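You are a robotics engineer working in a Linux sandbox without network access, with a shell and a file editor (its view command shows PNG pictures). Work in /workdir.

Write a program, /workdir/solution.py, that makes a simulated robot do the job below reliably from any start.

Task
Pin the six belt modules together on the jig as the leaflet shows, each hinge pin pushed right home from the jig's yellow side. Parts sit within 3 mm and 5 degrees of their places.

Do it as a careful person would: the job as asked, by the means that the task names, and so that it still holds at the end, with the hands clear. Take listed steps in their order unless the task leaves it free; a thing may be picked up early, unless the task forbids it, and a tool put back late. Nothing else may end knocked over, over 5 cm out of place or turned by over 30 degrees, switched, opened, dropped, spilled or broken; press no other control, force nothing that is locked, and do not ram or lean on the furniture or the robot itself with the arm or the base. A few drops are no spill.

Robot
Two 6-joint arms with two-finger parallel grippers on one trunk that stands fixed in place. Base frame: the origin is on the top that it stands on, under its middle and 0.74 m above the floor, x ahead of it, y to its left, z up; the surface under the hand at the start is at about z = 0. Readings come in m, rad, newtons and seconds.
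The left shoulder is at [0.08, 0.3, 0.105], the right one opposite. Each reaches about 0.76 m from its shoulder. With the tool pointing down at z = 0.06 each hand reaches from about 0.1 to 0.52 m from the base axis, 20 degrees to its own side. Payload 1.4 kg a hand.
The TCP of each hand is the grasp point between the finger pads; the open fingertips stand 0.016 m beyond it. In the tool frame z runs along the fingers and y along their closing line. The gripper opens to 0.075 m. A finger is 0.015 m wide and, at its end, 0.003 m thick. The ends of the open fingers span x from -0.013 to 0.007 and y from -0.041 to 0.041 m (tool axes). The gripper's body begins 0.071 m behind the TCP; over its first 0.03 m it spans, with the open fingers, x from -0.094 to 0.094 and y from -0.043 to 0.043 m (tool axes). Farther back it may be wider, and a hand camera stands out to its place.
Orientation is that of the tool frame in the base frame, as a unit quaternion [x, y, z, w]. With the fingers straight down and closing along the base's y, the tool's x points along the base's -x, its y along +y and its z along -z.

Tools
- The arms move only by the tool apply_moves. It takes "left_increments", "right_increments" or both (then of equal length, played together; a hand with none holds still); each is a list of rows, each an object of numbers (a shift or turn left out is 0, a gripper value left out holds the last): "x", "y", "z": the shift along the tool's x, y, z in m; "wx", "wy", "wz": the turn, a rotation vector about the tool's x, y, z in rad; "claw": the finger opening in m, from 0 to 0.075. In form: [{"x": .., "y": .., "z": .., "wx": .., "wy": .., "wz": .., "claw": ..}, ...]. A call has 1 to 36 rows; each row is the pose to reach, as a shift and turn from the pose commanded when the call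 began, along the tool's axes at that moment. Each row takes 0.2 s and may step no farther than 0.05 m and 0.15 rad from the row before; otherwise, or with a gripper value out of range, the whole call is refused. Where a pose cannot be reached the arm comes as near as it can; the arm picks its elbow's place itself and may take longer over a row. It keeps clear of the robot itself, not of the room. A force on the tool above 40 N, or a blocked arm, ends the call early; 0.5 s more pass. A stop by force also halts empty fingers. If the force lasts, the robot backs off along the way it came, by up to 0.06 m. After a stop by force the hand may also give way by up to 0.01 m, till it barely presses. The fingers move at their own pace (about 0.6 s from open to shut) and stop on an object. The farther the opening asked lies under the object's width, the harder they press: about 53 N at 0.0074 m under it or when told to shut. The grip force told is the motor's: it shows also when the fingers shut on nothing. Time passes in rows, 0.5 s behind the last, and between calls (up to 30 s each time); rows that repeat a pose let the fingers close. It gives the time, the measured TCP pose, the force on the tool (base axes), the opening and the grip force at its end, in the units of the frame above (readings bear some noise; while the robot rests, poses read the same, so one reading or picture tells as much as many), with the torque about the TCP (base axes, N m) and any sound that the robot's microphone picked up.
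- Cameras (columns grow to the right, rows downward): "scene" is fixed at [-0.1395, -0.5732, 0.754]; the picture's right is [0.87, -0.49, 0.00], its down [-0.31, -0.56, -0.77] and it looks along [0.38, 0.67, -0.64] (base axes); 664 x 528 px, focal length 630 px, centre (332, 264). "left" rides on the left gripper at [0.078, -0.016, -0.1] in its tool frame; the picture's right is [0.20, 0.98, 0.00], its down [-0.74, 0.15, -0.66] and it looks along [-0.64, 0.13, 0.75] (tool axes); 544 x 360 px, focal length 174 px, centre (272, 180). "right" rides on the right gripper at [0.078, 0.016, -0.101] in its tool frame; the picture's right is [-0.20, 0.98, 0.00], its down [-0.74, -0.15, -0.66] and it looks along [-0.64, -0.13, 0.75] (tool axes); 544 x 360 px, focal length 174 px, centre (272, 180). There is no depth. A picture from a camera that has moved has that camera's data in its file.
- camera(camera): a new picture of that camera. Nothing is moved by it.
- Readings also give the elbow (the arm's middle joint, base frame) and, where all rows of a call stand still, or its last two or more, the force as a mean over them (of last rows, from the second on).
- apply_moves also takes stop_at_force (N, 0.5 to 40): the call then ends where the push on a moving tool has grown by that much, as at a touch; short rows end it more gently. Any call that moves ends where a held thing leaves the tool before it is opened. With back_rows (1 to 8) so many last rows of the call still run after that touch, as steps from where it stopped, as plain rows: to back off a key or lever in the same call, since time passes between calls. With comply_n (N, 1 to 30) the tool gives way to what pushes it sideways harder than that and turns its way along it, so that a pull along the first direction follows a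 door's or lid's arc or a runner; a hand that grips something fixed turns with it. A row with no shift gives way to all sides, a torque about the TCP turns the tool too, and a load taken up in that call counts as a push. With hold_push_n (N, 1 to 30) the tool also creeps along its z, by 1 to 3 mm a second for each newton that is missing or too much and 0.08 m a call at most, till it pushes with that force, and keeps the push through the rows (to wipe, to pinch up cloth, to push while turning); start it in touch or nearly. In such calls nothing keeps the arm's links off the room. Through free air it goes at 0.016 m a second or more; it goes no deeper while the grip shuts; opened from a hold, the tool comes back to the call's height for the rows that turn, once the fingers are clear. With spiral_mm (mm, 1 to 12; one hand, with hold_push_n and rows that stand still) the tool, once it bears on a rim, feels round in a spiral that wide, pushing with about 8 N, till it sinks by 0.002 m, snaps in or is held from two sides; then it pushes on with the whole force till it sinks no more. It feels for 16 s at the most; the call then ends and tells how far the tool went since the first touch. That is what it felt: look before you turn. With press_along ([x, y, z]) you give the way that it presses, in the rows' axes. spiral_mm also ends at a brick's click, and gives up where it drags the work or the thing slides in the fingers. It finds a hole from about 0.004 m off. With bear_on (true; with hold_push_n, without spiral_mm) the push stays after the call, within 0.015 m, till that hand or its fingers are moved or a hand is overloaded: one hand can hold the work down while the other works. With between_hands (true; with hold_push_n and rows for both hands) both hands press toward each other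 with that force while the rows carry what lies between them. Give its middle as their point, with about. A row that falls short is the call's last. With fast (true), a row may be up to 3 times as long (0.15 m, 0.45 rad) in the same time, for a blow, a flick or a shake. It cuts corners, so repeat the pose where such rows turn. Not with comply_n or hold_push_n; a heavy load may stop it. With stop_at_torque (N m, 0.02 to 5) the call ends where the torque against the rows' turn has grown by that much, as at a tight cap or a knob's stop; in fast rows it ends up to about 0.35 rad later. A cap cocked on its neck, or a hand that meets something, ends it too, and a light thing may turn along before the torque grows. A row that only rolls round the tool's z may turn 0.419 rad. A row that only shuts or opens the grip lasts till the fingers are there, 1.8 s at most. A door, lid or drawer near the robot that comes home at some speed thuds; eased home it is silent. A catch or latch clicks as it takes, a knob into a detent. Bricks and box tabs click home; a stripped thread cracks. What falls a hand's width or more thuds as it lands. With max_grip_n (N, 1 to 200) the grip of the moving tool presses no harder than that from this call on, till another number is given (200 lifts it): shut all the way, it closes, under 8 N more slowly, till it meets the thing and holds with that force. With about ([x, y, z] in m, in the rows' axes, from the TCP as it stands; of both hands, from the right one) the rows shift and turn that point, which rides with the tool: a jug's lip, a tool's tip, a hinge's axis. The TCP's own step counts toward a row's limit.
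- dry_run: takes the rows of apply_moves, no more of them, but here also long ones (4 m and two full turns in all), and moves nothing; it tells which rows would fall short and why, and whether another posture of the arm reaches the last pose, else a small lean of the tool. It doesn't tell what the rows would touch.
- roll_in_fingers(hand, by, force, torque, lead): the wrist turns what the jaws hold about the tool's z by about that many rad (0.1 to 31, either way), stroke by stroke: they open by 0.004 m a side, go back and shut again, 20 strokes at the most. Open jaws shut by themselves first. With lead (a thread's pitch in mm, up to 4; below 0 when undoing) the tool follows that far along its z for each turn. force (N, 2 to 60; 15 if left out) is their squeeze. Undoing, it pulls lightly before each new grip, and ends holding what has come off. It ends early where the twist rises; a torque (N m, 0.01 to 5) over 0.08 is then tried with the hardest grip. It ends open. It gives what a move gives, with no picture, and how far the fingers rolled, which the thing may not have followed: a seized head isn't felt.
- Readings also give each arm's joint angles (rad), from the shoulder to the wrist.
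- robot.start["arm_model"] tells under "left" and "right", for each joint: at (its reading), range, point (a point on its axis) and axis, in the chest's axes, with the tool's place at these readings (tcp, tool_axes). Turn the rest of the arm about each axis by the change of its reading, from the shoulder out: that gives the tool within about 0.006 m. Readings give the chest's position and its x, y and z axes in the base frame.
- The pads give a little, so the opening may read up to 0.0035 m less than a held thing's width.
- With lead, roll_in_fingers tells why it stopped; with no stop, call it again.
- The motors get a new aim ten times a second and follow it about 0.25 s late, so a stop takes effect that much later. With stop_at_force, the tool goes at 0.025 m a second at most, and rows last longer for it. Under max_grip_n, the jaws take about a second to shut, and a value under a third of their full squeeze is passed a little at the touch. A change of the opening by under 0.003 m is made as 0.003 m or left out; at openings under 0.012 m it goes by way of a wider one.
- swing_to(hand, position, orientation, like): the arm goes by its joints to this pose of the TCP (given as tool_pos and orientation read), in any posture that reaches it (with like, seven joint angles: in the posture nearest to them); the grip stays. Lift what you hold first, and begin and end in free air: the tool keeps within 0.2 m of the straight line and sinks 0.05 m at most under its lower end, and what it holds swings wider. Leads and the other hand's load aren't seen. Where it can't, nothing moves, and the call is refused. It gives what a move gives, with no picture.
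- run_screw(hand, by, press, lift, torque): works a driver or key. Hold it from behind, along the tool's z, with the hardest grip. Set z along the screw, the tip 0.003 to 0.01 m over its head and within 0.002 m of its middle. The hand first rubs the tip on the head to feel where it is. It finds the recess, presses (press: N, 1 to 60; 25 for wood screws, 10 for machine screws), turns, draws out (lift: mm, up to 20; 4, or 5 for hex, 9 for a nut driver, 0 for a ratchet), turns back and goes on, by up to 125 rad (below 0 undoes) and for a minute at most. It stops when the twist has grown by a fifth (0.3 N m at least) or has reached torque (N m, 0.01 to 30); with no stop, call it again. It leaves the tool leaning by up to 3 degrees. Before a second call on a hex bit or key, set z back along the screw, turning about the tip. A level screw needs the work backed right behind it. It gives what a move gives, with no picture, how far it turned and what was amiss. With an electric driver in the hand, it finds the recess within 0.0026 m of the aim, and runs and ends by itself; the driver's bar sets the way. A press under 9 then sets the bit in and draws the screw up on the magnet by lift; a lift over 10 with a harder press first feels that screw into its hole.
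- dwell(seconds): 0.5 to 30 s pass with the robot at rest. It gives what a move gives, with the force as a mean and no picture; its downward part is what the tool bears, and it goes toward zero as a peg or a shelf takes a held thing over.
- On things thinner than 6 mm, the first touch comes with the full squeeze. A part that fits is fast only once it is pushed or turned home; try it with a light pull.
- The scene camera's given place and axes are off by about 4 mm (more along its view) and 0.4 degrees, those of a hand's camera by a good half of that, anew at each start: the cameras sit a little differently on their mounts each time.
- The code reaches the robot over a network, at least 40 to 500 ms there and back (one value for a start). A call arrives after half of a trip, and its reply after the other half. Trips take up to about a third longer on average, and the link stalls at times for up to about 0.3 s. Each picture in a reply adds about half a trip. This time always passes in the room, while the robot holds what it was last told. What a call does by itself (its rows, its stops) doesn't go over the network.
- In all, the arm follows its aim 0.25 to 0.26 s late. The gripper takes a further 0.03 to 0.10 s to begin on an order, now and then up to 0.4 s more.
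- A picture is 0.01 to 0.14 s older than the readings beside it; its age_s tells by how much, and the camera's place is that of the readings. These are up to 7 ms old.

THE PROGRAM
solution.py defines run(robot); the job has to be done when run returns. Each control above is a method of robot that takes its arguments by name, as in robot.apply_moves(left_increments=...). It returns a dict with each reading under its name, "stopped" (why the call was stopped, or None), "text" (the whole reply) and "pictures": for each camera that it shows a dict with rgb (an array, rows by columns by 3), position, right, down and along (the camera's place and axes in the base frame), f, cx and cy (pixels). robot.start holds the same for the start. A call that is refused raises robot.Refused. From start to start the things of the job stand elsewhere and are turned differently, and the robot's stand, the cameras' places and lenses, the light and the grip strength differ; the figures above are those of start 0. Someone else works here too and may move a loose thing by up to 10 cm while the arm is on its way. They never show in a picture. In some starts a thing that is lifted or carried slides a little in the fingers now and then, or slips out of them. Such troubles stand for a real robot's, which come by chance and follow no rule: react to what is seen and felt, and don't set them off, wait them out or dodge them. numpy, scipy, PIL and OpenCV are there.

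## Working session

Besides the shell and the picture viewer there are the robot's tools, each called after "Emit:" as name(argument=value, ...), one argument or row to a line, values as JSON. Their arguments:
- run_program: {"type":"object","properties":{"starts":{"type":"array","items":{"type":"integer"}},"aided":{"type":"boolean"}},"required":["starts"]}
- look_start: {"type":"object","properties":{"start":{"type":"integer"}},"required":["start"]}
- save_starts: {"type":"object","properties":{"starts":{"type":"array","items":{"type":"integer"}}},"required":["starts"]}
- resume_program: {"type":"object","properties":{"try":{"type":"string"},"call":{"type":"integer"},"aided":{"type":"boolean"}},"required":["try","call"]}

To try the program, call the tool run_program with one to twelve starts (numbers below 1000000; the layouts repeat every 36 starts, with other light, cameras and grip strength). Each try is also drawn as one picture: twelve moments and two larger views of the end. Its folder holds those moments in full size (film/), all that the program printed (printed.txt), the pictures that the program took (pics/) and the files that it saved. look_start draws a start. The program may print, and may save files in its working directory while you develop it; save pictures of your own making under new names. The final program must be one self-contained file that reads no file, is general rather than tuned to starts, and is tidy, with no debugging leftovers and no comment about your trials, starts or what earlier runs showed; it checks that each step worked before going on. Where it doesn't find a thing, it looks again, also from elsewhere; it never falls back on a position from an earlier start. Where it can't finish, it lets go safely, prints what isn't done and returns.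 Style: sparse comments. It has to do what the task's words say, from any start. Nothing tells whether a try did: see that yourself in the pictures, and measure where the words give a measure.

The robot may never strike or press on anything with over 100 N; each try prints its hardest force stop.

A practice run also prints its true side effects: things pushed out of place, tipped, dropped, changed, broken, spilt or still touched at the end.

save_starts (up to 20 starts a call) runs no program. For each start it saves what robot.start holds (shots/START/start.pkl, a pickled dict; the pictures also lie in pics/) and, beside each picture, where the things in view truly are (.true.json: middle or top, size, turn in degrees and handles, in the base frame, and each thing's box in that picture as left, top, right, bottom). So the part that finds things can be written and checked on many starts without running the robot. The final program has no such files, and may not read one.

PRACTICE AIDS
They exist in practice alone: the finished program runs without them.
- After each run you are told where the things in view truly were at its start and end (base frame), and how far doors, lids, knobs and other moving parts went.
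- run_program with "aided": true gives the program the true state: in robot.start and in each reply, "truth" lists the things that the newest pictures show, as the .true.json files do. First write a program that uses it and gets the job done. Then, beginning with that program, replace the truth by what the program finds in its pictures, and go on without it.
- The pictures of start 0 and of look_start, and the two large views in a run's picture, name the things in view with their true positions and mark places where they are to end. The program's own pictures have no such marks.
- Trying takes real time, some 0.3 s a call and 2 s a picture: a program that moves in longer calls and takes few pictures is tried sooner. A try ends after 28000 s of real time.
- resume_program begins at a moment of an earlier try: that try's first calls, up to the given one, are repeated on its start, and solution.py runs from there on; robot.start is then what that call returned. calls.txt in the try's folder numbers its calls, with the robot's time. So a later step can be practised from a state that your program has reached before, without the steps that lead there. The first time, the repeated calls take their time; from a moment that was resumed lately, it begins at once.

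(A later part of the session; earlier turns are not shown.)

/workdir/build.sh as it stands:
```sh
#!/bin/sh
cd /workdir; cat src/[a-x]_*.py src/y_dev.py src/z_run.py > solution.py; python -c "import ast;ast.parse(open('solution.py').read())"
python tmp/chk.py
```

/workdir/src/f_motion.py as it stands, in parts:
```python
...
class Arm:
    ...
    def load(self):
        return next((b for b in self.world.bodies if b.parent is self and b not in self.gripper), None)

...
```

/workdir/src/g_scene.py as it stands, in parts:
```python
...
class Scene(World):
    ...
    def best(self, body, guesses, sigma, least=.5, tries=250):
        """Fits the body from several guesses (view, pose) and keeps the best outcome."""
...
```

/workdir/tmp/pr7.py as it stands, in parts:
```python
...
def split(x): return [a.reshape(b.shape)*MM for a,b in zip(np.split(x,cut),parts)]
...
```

View /workdir/tmp/a.png

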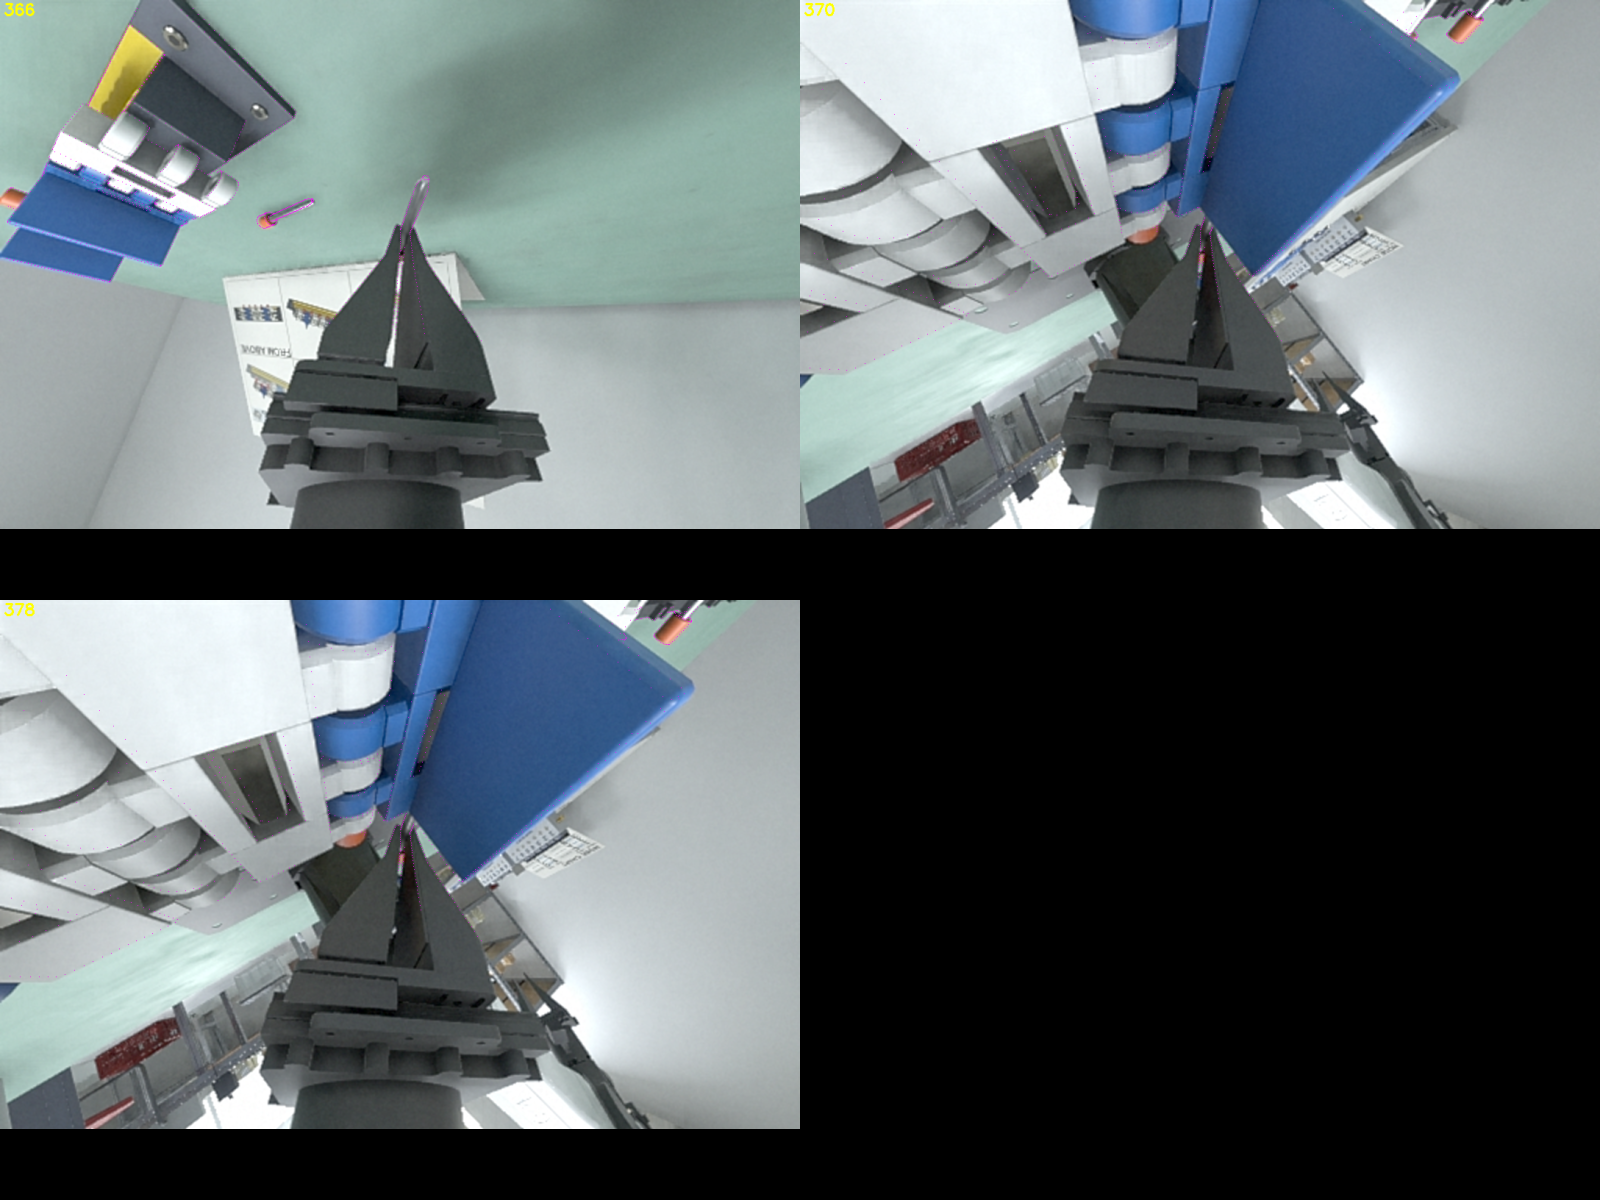

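Emit:
run_program(
  starts=[1000,1001,1002,1003,1004,1005,1006,1007,1008,1009,1010,1011],
)

```text
start 1000: the program ran to its end; ended at 1171 s after 474 calls; force stops 0; side effects: none; picture: runs/039_start1000/film.png
truly, at the start (base frame, m): belt module middle [0.061, -0.151, 0.008], turned 49.0 degrees; flight module middle [0.27, 0.047, 0.022], turned -6.0 degrees; belt module middle [0.274, -0.035, 0.008], turned 73.0 degrees; belt module middle [0.099, -0.027, 0.008], turned 48.0 degrees; flight module middle [0.183, 0.163, 0.022], turned 99.0 degrees; belt module middle [0.402, 0.192, 0.008], turned -171.0 degrees; hinge pin middle [0.217, -0.403, 0.021], turned -90.0 degrees; hinge pin middle [0.217, -0.448, 0.021], turned -90.0 degrees; hinge pin middle [0.217, -0.489, 0.021], turned -90.0 degrees; hinge pin middle [0.217, -0.534, 0.021], turned -90.0 degrees; hinge pin middle [0.217, -0.575, 0.021], turned -90.0 degrees
truly, at the end (base frame, m): belt module middle [0.205, -0.295, 0.044], turned -91.0 degrees; flight module middle [0.205, -0.143, 0.058], turned 92.0 degrees; belt module middle [0.205, -0.105, 0.044], turned 90.0 degrees; belt module middle [0.205, -0.219, 0.044], turned 90.0 degrees; flight module middle [0.205, -0.257, 0.058], turned 90.0 degrees; belt module middle [0.205, -0.181, 0.044], turned 91.0 degrees; hinge pin middle [0.166, -0.124, 0.033], turned -108.0 degrees; hinge pin middle [0.2, -0.162, 0.044], turned -88.0 degrees; hinge pin middle [0.2, -0.2, 0.044], turned -90.0 degrees; hinge pin middle [0.199, -0.276, 0.044], turned -90.0 degrees; hinge pin middle [0.2, -0.238, 0.044], turned -90.0 degrees
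Setback while pin 1 is not home: the right arm fell short: stopped in row 7 (right hand): the held thing left the tool; the commanded pose is now the measured one.
Setback while pin 1 is not home: a pin is not in its hinge.
Setback while pin 1 is not home: no hand can bring a part to its place.
Setback while pin 1 is not home: no hand can bring a part to its place.
Not done: pin 1 is not home

start 1001: the program ran to its end; ended at 818 s after 402 calls; force stops 0; side effects: none; picture: runs/039_start1001/film.png
truly, at the start (base frame, m): belt module middle [0.131, 0.438, 0.008], turned -115.0 degrees; flight module middle [0.314, 0.608, 0.022], turned -178.0 degrees; belt module middle [0.403, 0.472, 0.008], turned -60.0 degrees; belt module middle [0.254, 0.521, 0.008], turned -126.0 degrees; flight module middle [0.172, 0.681, 0.022], turned -53.0 degrees; belt module middle [0.536, 0.555, 0.008], turned -88.0 degrees; hinge pin middle [0.267, 0.047, 0.021], turned -90.0 degrees; hinge pin middle [0.267, 0.002, 0.021], turned -90.0 degrees; hinge pin middle [0.267, -0.039, 0.021], turned -90.0 degrees; hinge pin middle [0.267, -0.084, 0.021], turned -90.0 degrees; hinge pin middle [0.267, -0.125, 0.021], turned -90.0 degrees
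truly, at the end (base frame, m): belt module middle [0.255, 0.269, 0.044], turned 91.0 degrees; flight module middle [0.255, 0.193, 0.058], turned 92.0 degrees; belt module middle [0.255, 0.231, 0.044], turned 91.0 degrees; belt module middle [0.255, 0.345, 0.044], turned 92.0 degrees; flight module middle [0.255, 0.307, 0.058], turned 91.0 degrees; belt module middle [0.255, 0.155, 0.044], turned 91.0 degrees; hinge pin middle [0.249, 0.288, 0.044], turned -89.0 degrees; hinge pin middle [0.25, 0.326, 0.044], turned -89.0 degrees; hinge pin middle [0.25, 0.25, 0.044], turned -89.0 degrees; hinge pin middle [0.25, 0.212, 0.044], turned -88.0 degrees; hinge pin middle [0.25, 0.174, 0.044], turned -88.0 degrees
The belt is pinned.

start 1002: the program ran to its end; ended at 756 s after 414 calls; force stops 0; side effects: none; picture: runs/039_start1002/film.png
truly, at the start (base frame, m): belt module middle [0.275, 0.204, 0.008], turned 9.0 degrees; flight module middle [0.4, 0.262, 0.022], turned -73.0 degrees; belt module middle [0.356, 0.034, 0.008], turned -92.0 degrees; belt module middle [0.121, 0.124, 0.008], turned -48.0 degrees; flight module middle [0.214, 0.339, 0.022], turned 159.0 degrees; belt module middle [0.308, 0.364, 0.008], turned -53.0 degrees; hinge pin middle [0.267, -0.253, 0.021], turned -90.0 degrees; hinge pin middle [0.267, -0.298, 0.021], turned -90.0 degrees; hinge pin middle [0.267, -0.339, 0.021], turned -90.0 degrees; hinge pin middle [0.267, -0.384, 0.021], turned -90.0 degrees; hinge pin middle [0.267, -0.425, 0.021], turned -90.0 degrees; leaflet middle [0.516, -0.01, 0.133], turned -90.0 degrees
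truly, at the end (base frame, m): belt module middle [0.255, -0.031, 0.044], turned -89.0 degrees; flight module middle [0.255, 0.007, 0.058], turned -88.0 degrees; belt module middle [0.255, -0.145, 0.044], turned -90.0 degrees; belt module middle [0.255, -0.069, 0.044], turned -90.0 degrees; flight module middle [0.255, -0.107, 0.058], turned 90.0 degrees; belt module middle [0.255, 0.045, 0.044], turned 91.0 degrees; hinge pin middle [0.25, -0.088, 0.044], turned -90.0 degrees; hinge pin middle [0.25, -0.012, 0.044], turned -88.0 degrees; hinge pin middle [0.249, 0.026, 0.044], turned -88.0 degrees; hinge pin middle [0.25, -0.05, 0.044], turned -90.0 degrees; hinge pin middle [0.25, -0.126, 0.044], turned -90.0 degrees
The belt is pinned.

start 1003: the program ran to its end; ended at 980 s after 455 calls; force stops 0; side effects: none; picture: runs/039_start1003/film.png
truly, at the start (base frame, m): belt module middle [0.17, -0.007, 0.008], turned 79.0 degrees; flight module middle [0.417, 0.073, 0.022], turned 123.0 degrees; belt module middle [0.288, 0.037, 0.008], turned 106.0 degrees; belt module middle [0.125, 0.084, 0.008], turned -134.0 degrees; flight module middle [0.306, 0.225, 0.022], turned -7.0 degrees; belt module middle [0.455, 0.158, 0.008], turned 87.0 degrees; hinge pin middle [0.267, -0.403, 0.021], turned -90.0 degrees; hinge pin middle [0.267, -0.448, 0.021], turned -90.0 degrees; hinge pin middle [0.267, -0.489, 0.021], turned -90.0 degrees; hinge pin middle [0.267, -0.534, 0.021], turned -90.0 degrees; hinge pin middle [0.267, -0.575, 0.021], turned -90.0 degrees
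truly, at the end (base frame, m): belt module middle [0.255, -0.219, 0.044], turned -90.0 degrees; flight module middle [0.255, -0.257, 0.058], turned 90.0 degrees; belt module middle [0.255, -0.105, 0.044], turned 92.0 degrees; belt module middle [0.255, -0.181, 0.044], turned -90.0 degrees; flight module middle [0.255, -0.143, 0.058], turned -89.0 degrees; belt module middle [0.255, -0.295, 0.044], turned -90.0 degrees
Setback while module 1 is not on the jig: something is not where it was.
The belt is pinned.

start 1004: the program ran to its end; ended at 905 s after 417 calls; force stops 0; side effects: none; picture: runs/039_start1004/film.png
truly, at the start (base frame, m): belt module middle [0.141, 0.003, 0.008], turned -85.0 degrees; flight module middle [0.323, 0.113, 0.022], turned 88.0 degrees; belt module middle [0.345, 0.028, 0.008], turned -86.0 degrees; belt module middle [0.195, 0.1, 0.008], turned -180.0 degrees; flight module middle [0.253, 0.23, 0.022], turned -177.0 degrees; belt module middle [0.408, 0.198, 0.008], turned 95.0 degrees; hinge pin middle [0.267, -0.403, 0.021], turned -90.0 degrees; hinge pin middle [0.267, -0.448, 0.021], turned -90.0 degrees; hinge pin middle [0.267, -0.489, 0.021], turned -90.0 degrees; hinge pin middle [0.267, -0.534, 0.021], turned -90.0 degrees; hinge pin middle [0.267, -0.575, 0.021], turned -90.0 degrees
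truly, at the end (base frame, m): belt module middle [0.255, -0.105, 0.044], turned -88.0 degrees; flight module middle [0.255, -0.143, 0.058], turned 91.0 degrees; belt module middle [0.255, -0.219, 0.044], turned -90.0 degrees; belt module middle [0.255, -0.181, 0.044], turned -90.0 degrees; flight module middle [0.255, -0.257, 0.058], turned 90.0 degrees; belt module middle [0.255, -0.295, 0.044], turned -90.0 degrees; hinge pin middle [0.25, -0.124, 0.044], turned -88.0 degrees; hinge pin middle [0.25, -0.2, 0.044], turned -90.0 degrees; hinge pin middle [0.25, -0.162, 0.044], turned -89.0 degrees
The belt is pinned.

start 1005: the program ran to its end; ended at 1004 s after 429 calls; force stops 0; side effects: none; picture: runs/039_start1005/film.png
truly, at the start (base frame, m): belt module middle [0.072, 0.107, 0.008], turned -1.0 degrees; flight module middle [0.337, 0.257, 0.022], turned 126.0 degrees; belt module middle [0.386, 0.145, 0.008], turned 57.0 degrees; belt module middle [0.182, 0.3, 0.008], turned -169.0 degrees; flight module middle [0.218, 0.425, 0.022], turned -22.0 degrees; belt module middle [0.324, 0.379, 0.008], turned 23.0 degrees; hinge pin middle [0.267, -0.253, 0.021], turned -90.0 degrees; hinge pin middle [0.267, -0.298, 0.021], turned -90.0 degrees; hinge pin middle [0.267, -0.339, 0.021], turned -90.0 degrees; hinge pin middle [0.267, -0.384, 0.021], turned -90.0 degrees; hinge pin middle [0.267, -0.425, 0.021], turned -90.0 degrees; leaflet middle [0.431, -0.128, 0.133], turned -91.0 degrees
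truly, at the end (base frame, m): belt module middle [0.255, -0.031, 0.044], turned -89.0 degrees; flight module middle [0.255, 0.007, 0.058], turned 92.0 degrees; belt module middle [0.255, -0.069, 0.044], turned -90.0 degrees; belt module middle [0.255, -0.145, 0.044], turned -90.0 degrees; flight module middle [0.255, -0.107, 0.058], turned -90.0 degrees; belt module middle [0.255, 0.045, 0.044], turned -89.0 degrees; hinge pin middle [0.25, -0.05, 0.044], turned -90.0 degrees; hinge pin middle [0.25, -0.012, 0.044], turned -88.0 degrees; hinge pin middle [0.249, 0.026, 0.044], turned -88.0 degrees; hinge pin middle [0.25, -0.088, 0.044], turned -90.0 degrees
The belt is pinned.

start 1006: the program ran to its end; ended at 934 s after 415 calls; force stops 0; side effects: none; picture: runs/039_start1006/film.png
truly, at the start (base frame, m): belt module middle [0.147, 0.109, 0.008], turned -15.0 degrees; flight module middle [0.356, 0.293, 0.022], turned 151.0 degrees; belt module middle [0.347, 0.185, 0.008], turned -117.0 degrees; belt module middle [0.215, 0.235, 0.008], turned -162.0 degrees; flight module middle [0.142, 0.402, 0.022], turned 57.0 degrees; belt module middle [0.31, 0.412, 0.008], turned 1.0 degrees; hinge pin middle [0.267, -0.253, 0.021], turned -90.0 degrees; hinge pin middle [0.267, -0.298, 0.021], turned -90.0 degrees; hinge pin middle [0.267, -0.339, 0.021], turned -90.0 degrees; hinge pin middle [0.267, -0.384, 0.021], turned -90.0 degrees; hinge pin middle [0.267, -0.425, 0.021], turned -90.0 degrees; leaflet middle [0.481, -0.14, 0.133], turned -76.0 degrees
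truly, at the end (base frame, m): belt module middle [0.255, -0.069, 0.044], turned 90.0 degrees; flight module middle [0.255, 0.007, 0.058], turned 92.0 degrees; belt module middle [0.255, 0.045, 0.044], turned -89.0 degrees; belt module middle [0.255, -0.031, 0.044], turned 90.0 degrees; flight module middle [0.255, -0.107, 0.058], turned 90.0 degrees; belt module middle [0.255, -0.145, 0.044], turned -90.0 degrees; hinge pin middle [0.25, -0.088, 0.044], turned -90.0 degrees; hinge pin middle [0.25, -0.012, 0.044], turned -88.0 degrees; hinge pin middle [0.25, 0.026, 0.044], turned -88.0 degrees; hinge pin middle [0.25, -0.05, 0.044], turned -90.0 degrees; hinge pin middle [0.25, -0.126, 0.044], turned -90.0 degrees
The belt is pinned.

start 1007: the program ran to its end; ended at 763 s after 411 calls; force stops 0; side effects: none; picture: runs/039_start1007/film.png
truly, at the start (base frame, m): belt module middle [0.076, 0.089, 0.008], turned -129.0 degrees; flight module middle [0.465, 0.236, 0.022], turned 55.0 degrees; belt module middle [0.197, 0.157, 0.008], turned 161.0 degrees; belt module middle [0.225, 0.254, 0.008], turned -88.0 degrees; flight module middle [0.378, 0.45, 0.022], turned -77.0 degrees; belt module middle [0.348, 0.302, 0.008], turned -50.0 degrees; hinge pin middle [0.267, -0.253, 0.021], turned -90.0 degrees; hinge pin middle [0.267, -0.298, 0.021], turned -90.0 degrees; hinge pin middle [0.267, -0.339, 0.021], turned -90.0 degrees; hinge pin middle [0.267, -0.384, 0.021], turned -90.0 degrees; hinge pin middle [0.267, -0.425, 0.021], turned -90.0 degrees; leaflet middle [0.529, -0.07, 0.133], turned -82.0 degrees
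truly, at the end (base frame, m): belt module middle [0.255, -0.069, 0.044], turned -90.0 degrees; flight module middle [0.255, -0.107, 0.058], turned -90.0 degrees; belt module middle [0.255, -0.145, 0.044], turned 90.0 degrees; belt module middle [0.255, 0.045, 0.044], turned -88.0 degrees; flight module middle [0.255, 0.007, 0.058], turned 92.0 degrees; belt module middle [0.255, -0.031, 0.044], turned -90.0 degrees; hinge pin middle [0.25, -0.088, 0.044], turned -90.0 degrees; hinge pin middle [0.25, -0.012, 0.044], turned -88.0 degrees; hinge pin middle [0.25, 0.026, 0.044], turned -88.0 degrees; hinge pin middle [0.249, -0.05, 0.044], turned -90.0 degrees; hinge pin middle [0.25, -0.126, 0.044], turned -90.0 degrees
Setback while module 4 is not on the jig: something is not where it was.
The belt is pinned.

start 1008: the program ran to its end; ended at 1056 s after 500 calls; force stops 0; side effects: none; picture: runs/039_start1008/film.png
truly, at the start (base frame, m): belt module middle [0.175, 0.423, 0.008], turned -173.0 degrees; flight module middle [0.296, 0.485, 0.022], turned -102.0 degrees; belt module middle [0.293, 0.366, 0.008], turned -65.0 degrees; belt module middle [0.129, 0.554, 0.008], turned 1.0 degrees; flight module middle [0.034, 0.626, 0.022], turned 70.0 degrees; belt module middle [0.327, 0.648, 0.008], turned 112.0 degrees; hinge pin middle [0.217, -0.003, 0.021], turned -90.0 degrees; hinge pin middle [0.217, -0.048, 0.021], turned -90.0 degrees; hinge pin middle [0.217, -0.089, 0.021], turned -90.0 degrees; hinge pin middle [0.217, -0.134, 0.021], turned -90.0 degrees; hinge pin middle [0.217, -0.175, 0.021], turned -90.0 degrees; leaflet middle [0.462, 0.191, 0.133], turned -84.0 degrees
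truly, at the end (base frame, m): belt module middle [0.205, 0.105, 0.044], turned 91.0 degrees; flight module middle [0.205, 0.143, 0.058], turned 92.0 degrees; belt module middle [0.205, 0.219, 0.044], turned 91.0 degrees; belt module middle [0.205, 0.295, 0.044], turned 91.0 degrees; flight module middle [0.205, 0.257, 0.058], turned -89.0 degrees; belt module middle [0.205, 0.181, 0.044], turned -89.0 degrees; hinge pin middle [0.2, 0.276, 0.044], turned -89.0 degrees; hinge pin middle [0.2, 0.238, 0.044], turned -89.0 degrees; hinge pin middle [0.2, 0.2, 0.044], turned -89.0 degrees; hinge pin middle [0.2, 0.162, 0.044], turned -89.0 degrees; hinge pin middle [0.2, 0.124, 0.044], turned -88.0 degrees
Setback while module 2 is not on the jig: something is not where it was.
Setback while module 5 is not on the jig: the left arm fell short: stopped in row 5 (left hand): the held thing left the tool; the commanded pose is now the measured one.
Setback while pin 1 is not home: the right arm fell short: out of reach.
Setback while pin 1 is not home: the right arm fell short: out of reach.
Setback while pin 1 is not home: a pin does not go home.
The belt is pinned.

start 1009: the program ran to its end; ended at 866 s after 406 calls; force stops 0; side effects: none; picture: runs/039_start1009/film.png
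truly, at the start (base frame, m): belt module middle [0.116, 0.112, 0.008], turned -112.0 degrees; flight module middle [0.525, 0.203, 0.022], turned 113.0 degrees; belt module middle [0.419, 0.126, 0.008], turned -92.0 degrees; belt module middle [0.319, 0.247, 0.008], turned -65.0 degrees; flight module middle [0.232, 0.43, 0.022], turned -1.0 degrees; belt module middle [0.359, 0.425, 0.008], turned -37.0 degrees; hinge pin middle [0.267, -0.253, 0.021], turned -90.0 degrees; hinge pin middle [0.267, -0.298, 0.021], turned -90.0 degrees; hinge pin middle [0.267, -0.339, 0.021], turned -90.0 degrees; hinge pin middle [0.267, -0.384, 0.021], turned -90.0 degrees; hinge pin middle [0.267, -0.425, 0.021], turned -90.0 degrees; leaflet middle [0.512, -0.169, 0.133], turned -75.0 degrees
truly, at the end (base frame, m): belt module middle [0.255, -0.069, 0.044], turned -90.0 degrees; flight module middle [0.255, -0.107, 0.058], turned 90.0 degrees; belt module middle [0.255, -0.145, 0.044], turned -90.0 degrees; belt module middle [0.255, 0.045, 0.044], turned -89.0 degrees; flight module middle [0.255, 0.007, 0.058], turned -88.0 degrees; belt module middle [0.255, -0.031, 0.044], turned -90.0 degrees; hinge pin middle [0.25, -0.088, 0.044], turned -90.0 degrees; hinge pin middle [0.25, -0.012, 0.044], turned -88.0 degrees; hinge pin middle [0.25, 0.026, 0.044], turned -88.0 degrees; hinge pin middle [0.25, -0.05, 0.044], turned -90.0 degrees; hinge pin middle [0.25, -0.126, 0.044], turned -90.0 degrees
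The belt is pinned.

start 1010: the program ran to its end; ended at 954 s after 409 calls; force stops 0; side effects: none; picture: runs/039_start1010/film.png
truly, at the start (base frame, m): belt module middle [0.157, 0.082, 0.008], turned -170.0 degrees; flight module middle [0.298, 0.348, 0.022], turned -14.0 degrees; belt module middle [0.337, 0.239, 0.008], turned 81.0 degrees; belt module middle [0.213, 0.291, 0.008], turned 68.0 degrees; flight module middle [0.17, 0.472, 0.022], turned 45.0 degrees; belt module middle [0.45, 0.331, 0.008], turned 30.0 degrees; hinge pin middle [0.267, -0.153, 0.021], turned -90.0 degrees; hinge pin middle [0.267, -0.198, 0.021], turned -90.0 degrees; hinge pin middle [0.267, -0.239, 0.021], turned -90.0 degrees; hinge pin middle [0.267, -0.325, 0.021], turned -90.0 degrees; leaflet middle [0.521, 0.009, 0.133], turned -91.0 degrees
truly, at the end (base frame, m): belt module middle [0.255, 0.145, 0.044], turned -89.0 degrees; flight module middle [0.255, 0.107, 0.058], turned -89.0 degrees; belt module middle [0.255, 0.069, 0.044], turned 91.0 degrees; belt module middle [0.255, -0.045, 0.044], turned -90.0 degrees; flight module middle [0.255, -0.007, 0.058], turned -88.0 degrees; belt module middle [0.255, 0.031, 0.044], turned -89.0 degrees; hinge pin middle [0.25, 0.126, 0.044], turned -89.0 degrees; hinge pin middle [0.25, 0.088, 0.044], turned -89.0 degrees; hinge pin middle [0.249, 0.05, 0.044], turned -89.0 degrees; hinge pin middle [0.249, 0.012, 0.044], turned -88.0 degrees; hinge pin middle [0.25, -0.026, 0.044], turned -89.0 degrees
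The belt is pinned.

start 1011: the program ran to its end; ended at 1105 s after 444 calls; force stops 0; side effects: none; picture: runs/039_start1011/film.png
truly, at the start (base frame, m): belt module middle [0.115, -0.134, 0.008], turned -116.0 degrees; flight module middle [0.253, 0.104, 0.022], turned -89.0 degrees; belt module middle [0.304, -0.12, 0.008], turned -137.0 degrees; belt module middle [0.273, -0.01, 0.008], turned -171.0 degrees; flight module middle [0.135, 0.163, 0.022], turned 179.0 degrees; belt module middle [0.368, 0.107, 0.008], turned 17.0 degrees; hinge pin middle [0.217, -0.403, 0.021], turned -90.0 degrees; hinge pin middle [0.217, -0.448, 0.021], turned -90.0 degrees; hinge pin middle [0.217, -0.489, 0.021], turned -90.0 degrees; hinge pin middle [0.217, -0.534, 0.021], turned -90.0 degrees; hinge pin middle [0.217, -0.575, 0.021], turned -90.0 degrees; leaflet middle [0.503, -0.192, 0.133], turned -86.0 degrees
truly, at the end (base frame, m): belt module middle [0.205, -0.295, 0.044], turned 90.0 degrees; flight module middle [0.205, -0.143, 0.058], turned -89.0 degrees; belt module middle [0.205, -0.105, 0.044], turned -88.0 degrees; belt module middle [0.205, -0.181, 0.044], turned -90.0 degrees; flight module middle [0.205, -0.257, 0.058], turned -90.0 degrees; belt module middle [0.205, -0.219, 0.044], turned 90.0 degrees; hinge pin middle [0.2, -0.124, 0.044], turned -89.0 degrees; hinge pin middle [0.2, -0.238, 0.044], turned -90.0 degrees; hinge pin middle [0.2, -0.2, 0.044], turned -90.0 degrees; hinge pin middle [0.2, -0.162, 0.044], turned -89.0 degrees; hinge pin middle [0.2, -0.276, 0.044], turned -90.0 degrees
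Setback while pin 5 is not home: a pin is not in its hinge.
The belt is pinned.
```

```bash
cd /workdir; ls runs/039_start1000 | head; ls runs/039_start1000/pics | wc -l; tail -60 runs/039_start1000/calls.txt | cut -c1-150 | head -5; grep -n -i 'left the tool' runs/039_start10*/calls.txt | cut -c1-200; python -c "
import json,glob
f=sorted(glob.glob('shots/*/pics/*scene.true.json'))[0]; print(open(f).read()[-700:])"; ./build.sh
```

```text
calls.txt
film
film.png
pics
printed.txt
solution.py
280
415 990.3 s apply_moves
416 990.5 s camera
417 991.0 s camera
418 1003.6 s apply_moves
419 1012.4 s apply_moves
62, 386, 383]}, {"name": "hinge pin", "centre": [0.217, -0.089, 0.021], "size": [0.012, 0.068, 0.012], "yaw": -90.0, "tilt": 15, "foot_top_z": [0.014, 0.028], "box": [360, 380, 402, 403]}, {"name": "hinge pin", "centre": [0.217, -0.134, 0.021], "size": [0.012, 0.068, 0.012], "yaw": -90.0, "tilt": 15, "foot_top_z": [0.014, 0.028], "box": [377, 401, 419, 425]}, {"name": "hinge pin", "centre": [0.217, -0.175, 0.021], "size": [0.012, 0.068, 0.012], "yaw": -90.0, "tilt": 15, "foot_top_z": [0.014, 0.028], "box": [393, 433, 411, 447]}, {"name": "leaflet", "centre": [0.462, 0.191, 0.133], "size": [0.42, 0.193, 0.265], "yaw": -84.0, "tilt": 0, "foot_top_z": [0.0, 0.265], "box": [309, 85, 543, 333]}]}
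```

View /workdir/runs/039_start1000/film.png

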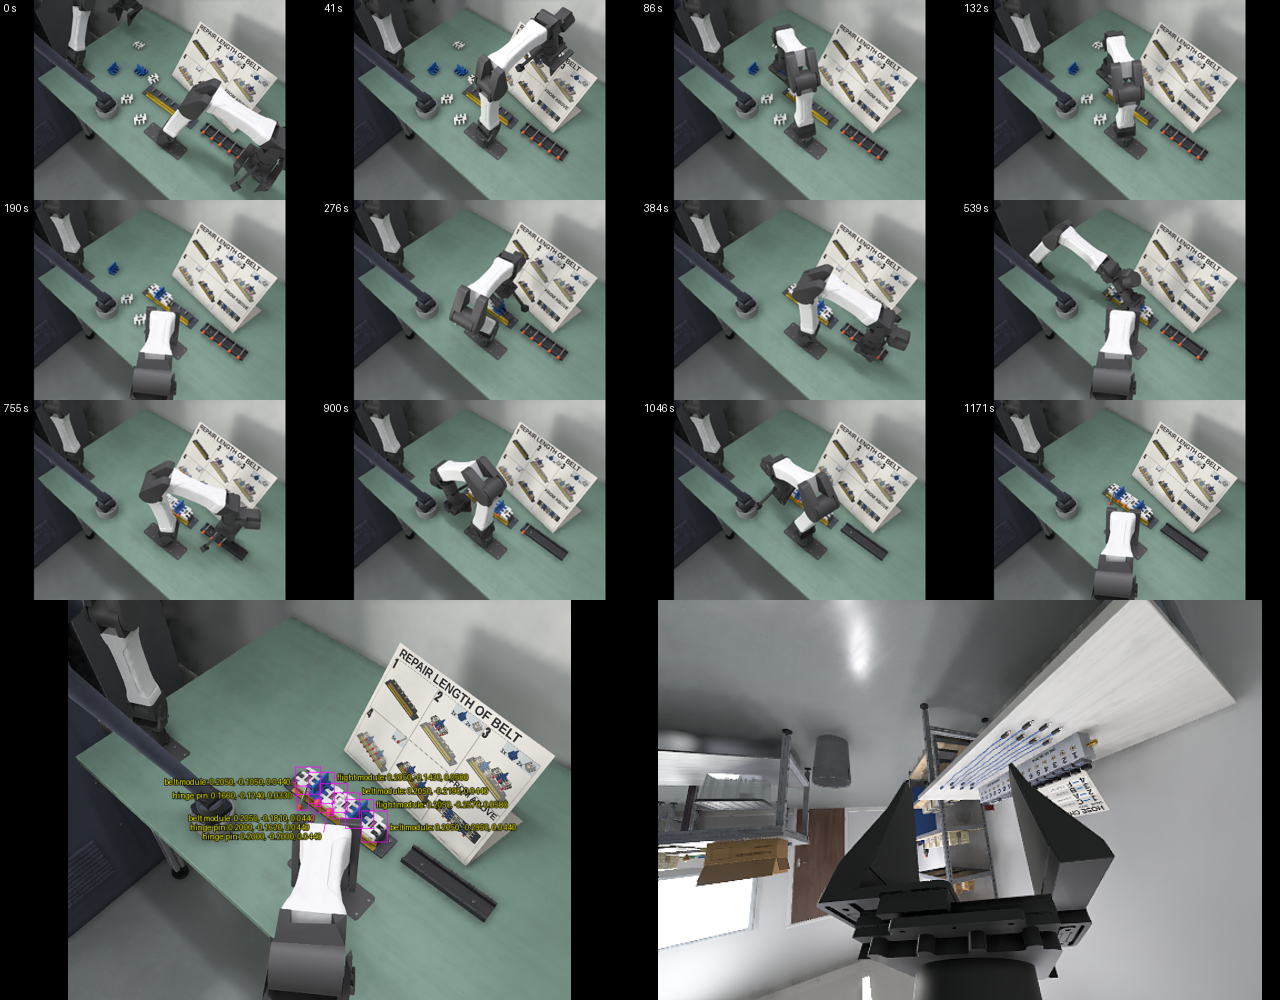

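Emit:
run_program(
  starts=[1000,1008,1011],
  aided=true,
)

```text
start 1000: the program ran to its end; ended at 1076 s after 470 calls; force stops 0; side effects: none; picture: runs/040_start1000/film.png
truly, at the start (base frame, m): belt module middle [0.061, -0.151, 0.008], turned 49.0 degrees; flight module middle [0.27, 0.047, 0.022], turned -6.0 degrees; belt module middle [0.274, -0.035, 0.008], turned 73.0 degrees; belt module middle [0.099, -0.027, 0.008], turned 48.0 degrees; flight module middle [0.183, 0.163, 0.022], turned 99.0 degrees; belt module middle [0.402, 0.192, 0.008], turned -171.0 degrees; hinge pin middle [0.217, -0.403, 0.021], turned -90.0 degrees; hinge pin middle [0.217, -0.448, 0.021], turned -90.0 degrees; hinge pin middle [0.217, -0.489, 0.021], turned -90.0 degrees; hinge pin middle [0.217, -0.534, 0.021], turned -90.0 degrees; hinge pin middle [0.217, -0.575, 0.021], turned -90.0 degrees
truly, at the end (base frame, m): belt module middle [0.205, -0.295, 0.044], turned -90.0 degrees; flight module middle [0.205, -0.143, 0.058], turned 91.0 degrees; belt module middle [0.205, -0.105, 0.044], turned 92.0 degrees; belt module middle [0.205, -0.219, 0.044], turned 90.0 degrees; flight module middle [0.205, -0.257, 0.058], turned 90.0 degrees; belt module middle [0.205, -0.181, 0.044], turned 90.0 degrees; hinge pin middle [0.2, -0.124, 0.044], turned -89.0 degrees; hinge pin middle [0.2, -0.162, 0.044], turned -89.0 degrees; hinge pin middle [0.199, -0.2, 0.044], turned -90.0 degrees; hinge pin middle [0.199, -0.276, 0.044], turned -90.0 degrees; hinge pin middle [0.2, -0.238, 0.044], turned -90.0 degrees
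The belt is pinned.
troubles 0 odd 0 calls 471

start 1008: the program ran to its end; ended at 893 s after 444 calls; force stops 0; side effects: none; picture: runs/040_start1008/film.png
truly, at the start (base frame, m): belt module middle [0.175, 0.423, 0.008], turned -173.0 degrees; flight module middle [0.296, 0.485, 0.022], turned -102.0 degrees; belt module middle [0.293, 0.366, 0.008], turned -65.0 degrees; belt module middle [0.129, 0.554, 0.008], turned 1.0 degrees; flight module middle [0.034, 0.626, 0.022], turned 70.0 degrees; belt module middle [0.327, 0.648, 0.008], turned 112.0 degrees; hinge pin middle [0.217, -0.003, 0.021], turned -90.0 degrees; hinge pin middle [0.217, -0.048, 0.021], turned -90.0 degrees; hinge pin middle [0.217, -0.089, 0.021], turned -90.0 degrees; hinge pin middle [0.217, -0.134, 0.021], turned -90.0 degrees; hinge pin middle [0.217, -0.175, 0.021], turned -90.0 degrees; leaflet middle [0.462, 0.191, 0.133], turned -84.0 degrees
truly, at the end (base frame, m): belt module middle [0.205, 0.105, 0.044], turned 90.0 degrees; flight module middle [0.205, 0.257, 0.058], turned 91.0 degrees; belt module middle [0.205, 0.219, 0.044], turned 91.0 degrees; belt module middle [0.205, 0.295, 0.044], turned 91.0 degrees; flight module middle [0.205, 0.143, 0.058], turned -88.0 degrees; belt module middle [0.205, 0.181, 0.044], turned 91.0 degrees; hinge pin middle [0.2, 0.276, 0.044], turned -89.0 degrees; hinge pin middle [0.199, 0.238, 0.044], turned -89.0 degrees; hinge pin middle [0.2, 0.2, 0.044], turned -89.0 degrees; hinge pin middle [0.199, 0.162, 0.044], turned -89.0 degrees; hinge pin middle [0.2, 0.124, 0.044], turned -89.0 degrees
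Setback while pin 1 is not home: a part is not in the fingers as it was.
Setback while pin 1 is not home: a pin does not go home.
The belt is pinned.
troubles 2 odd 0 calls 445

start 1011: the program ran to its end; ended at 1063 s after 429 calls; force stops 0; side effects: none; picture: runs/040_start1011/film.png
truly, at the start (base frame, m): belt module middle [0.115, -0.134, 0.008], turned -116.0 degrees; flight module middle [0.253, 0.104, 0.022], turned -89.0 degrees; belt module middle [0.304, -0.12, 0.008], turned -137.0 degrees; belt module middle [0.273, -0.01, 0.008], turned -171.0 degrees; flight module middle [0.135, 0.163, 0.022], turned 179.0 degrees; belt module middle [0.368, 0.107, 0.008], turned 17.0 degrees; hinge pin middle [0.217, -0.403, 0.021], turned -90.0 degrees; hinge pin middle [0.217, -0.448, 0.021], turned -90.0 degrees; hinge pin middle [0.217, -0.489, 0.021], turned -90.0 degrees; hinge pin middle [0.217, -0.534, 0.021], turned -90.0 degrees; hinge pin middle [0.217, -0.575, 0.021], turned -90.0 degrees; leaflet middle [0.503, -0.192, 0.133], turned -86.0 degrees
truly, at the end (base frame, m): belt module middle [0.205, -0.295, 0.044], turned 90.0 degrees; flight module middle [0.205, -0.143, 0.058], turned -89.0 degrees; belt module middle [0.205, -0.105, 0.044], turned -88.0 degrees; belt module middle [0.205, -0.181, 0.044], turned -89.0 degrees; flight module middle [0.205, -0.257, 0.058], turned -91.0 degrees; belt module middle [0.205, -0.219, 0.044], turned 90.0 degrees; hinge pin middle [0.2, -0.124, 0.044], turned -89.0 degrees; hinge pin middle [0.199, -0.238, 0.044], turned -91.0 degrees; hinge pin middle [0.199, -0.2, 0.044], turned -90.0 degrees; hinge pin middle [0.2, -0.162, 0.044], turned -89.0 degrees; hinge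 pin middle [0.2, -0.276, 0.044], turned -91.0 degrees
Setback while module 4 is not on the jig: something is not where it was.
The belt is pinned.
troubles 1 odd 0 calls 430
```

```bash
cd /workdir && python - <<'E'
import glob, json, cv2, numpy as np
tiles=[]
for d in sorted(glob.glob('runs/03[6-9]_start*')):
    fs=sorted(glob.glob(d+'/film/*.png'))
    if not fs: continue
    tiles.append(d)
print(len(tiles), fs)
tiles=[]
for d in sorted(glob.glob('shots/*'), key=lambda s:int(s.split('/')[-1])):
    n=int(d.split('/')[-1]); best=None
    for f in glob.glob(d+'/pics/*scene.true.json'):
        J=json.load(open(f)); J=J if isinstance(J,list) else next(v for v in J.values() if isinstance(v,list))
        for t in J:
            if 'leaflet' in str(t.get('name','')) and 'box' in t:
                b=t['box']; a=(b[2]-b[0])*(b[3]-b[1])
                if best is None or a>best[0]: best=(a,f.replace('.true.json','.png'),b)
    if best and len(tiles)<20:
        im=cv2.imread(best[1]); l,t,r,b=map(int,best[2]); c=im[max(t,0):b,max(l,0):r]
        if c.size>3000:
            c=cv2.resize(c,(380,330),interpolation=cv2.INTER_CUBIC); cv2.putText(c,str(n),(3,18),0,.6,(0,0,255),2); tiles.append(c)
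while len(tiles)%5: tiles.append(tiles[0]*0)
cv2.imwrite('tmp/leaflets.png',np.vstack([np.hstack(tiles[i:i+5]) for i in range(0,len(tiles),5)])); print(len(tiles))
E
```

```text
48 ['runs/039_start1011/film/00_0s.png', 'runs/039_start1011/film/01_42s.png', 'runs/039_start1011/film/02_88s.png', 'runs/039_start1011/film/03_131s.png', 'runs/039_start1011/film/04_196s.png', 'runs/039_start1011/film/05_275s.png', 'runs/039_start1011/film/06_348s.png', 'runs/039_start1011/film/07_488s.png', 'runs/039_start1011/film/08_667s.png', 'runs/039_start1011/film/09_880s.png', 'runs/039_start1011/film/10_977s.png', 'runs/039_start1011/film/11_1105s.png']
20
```

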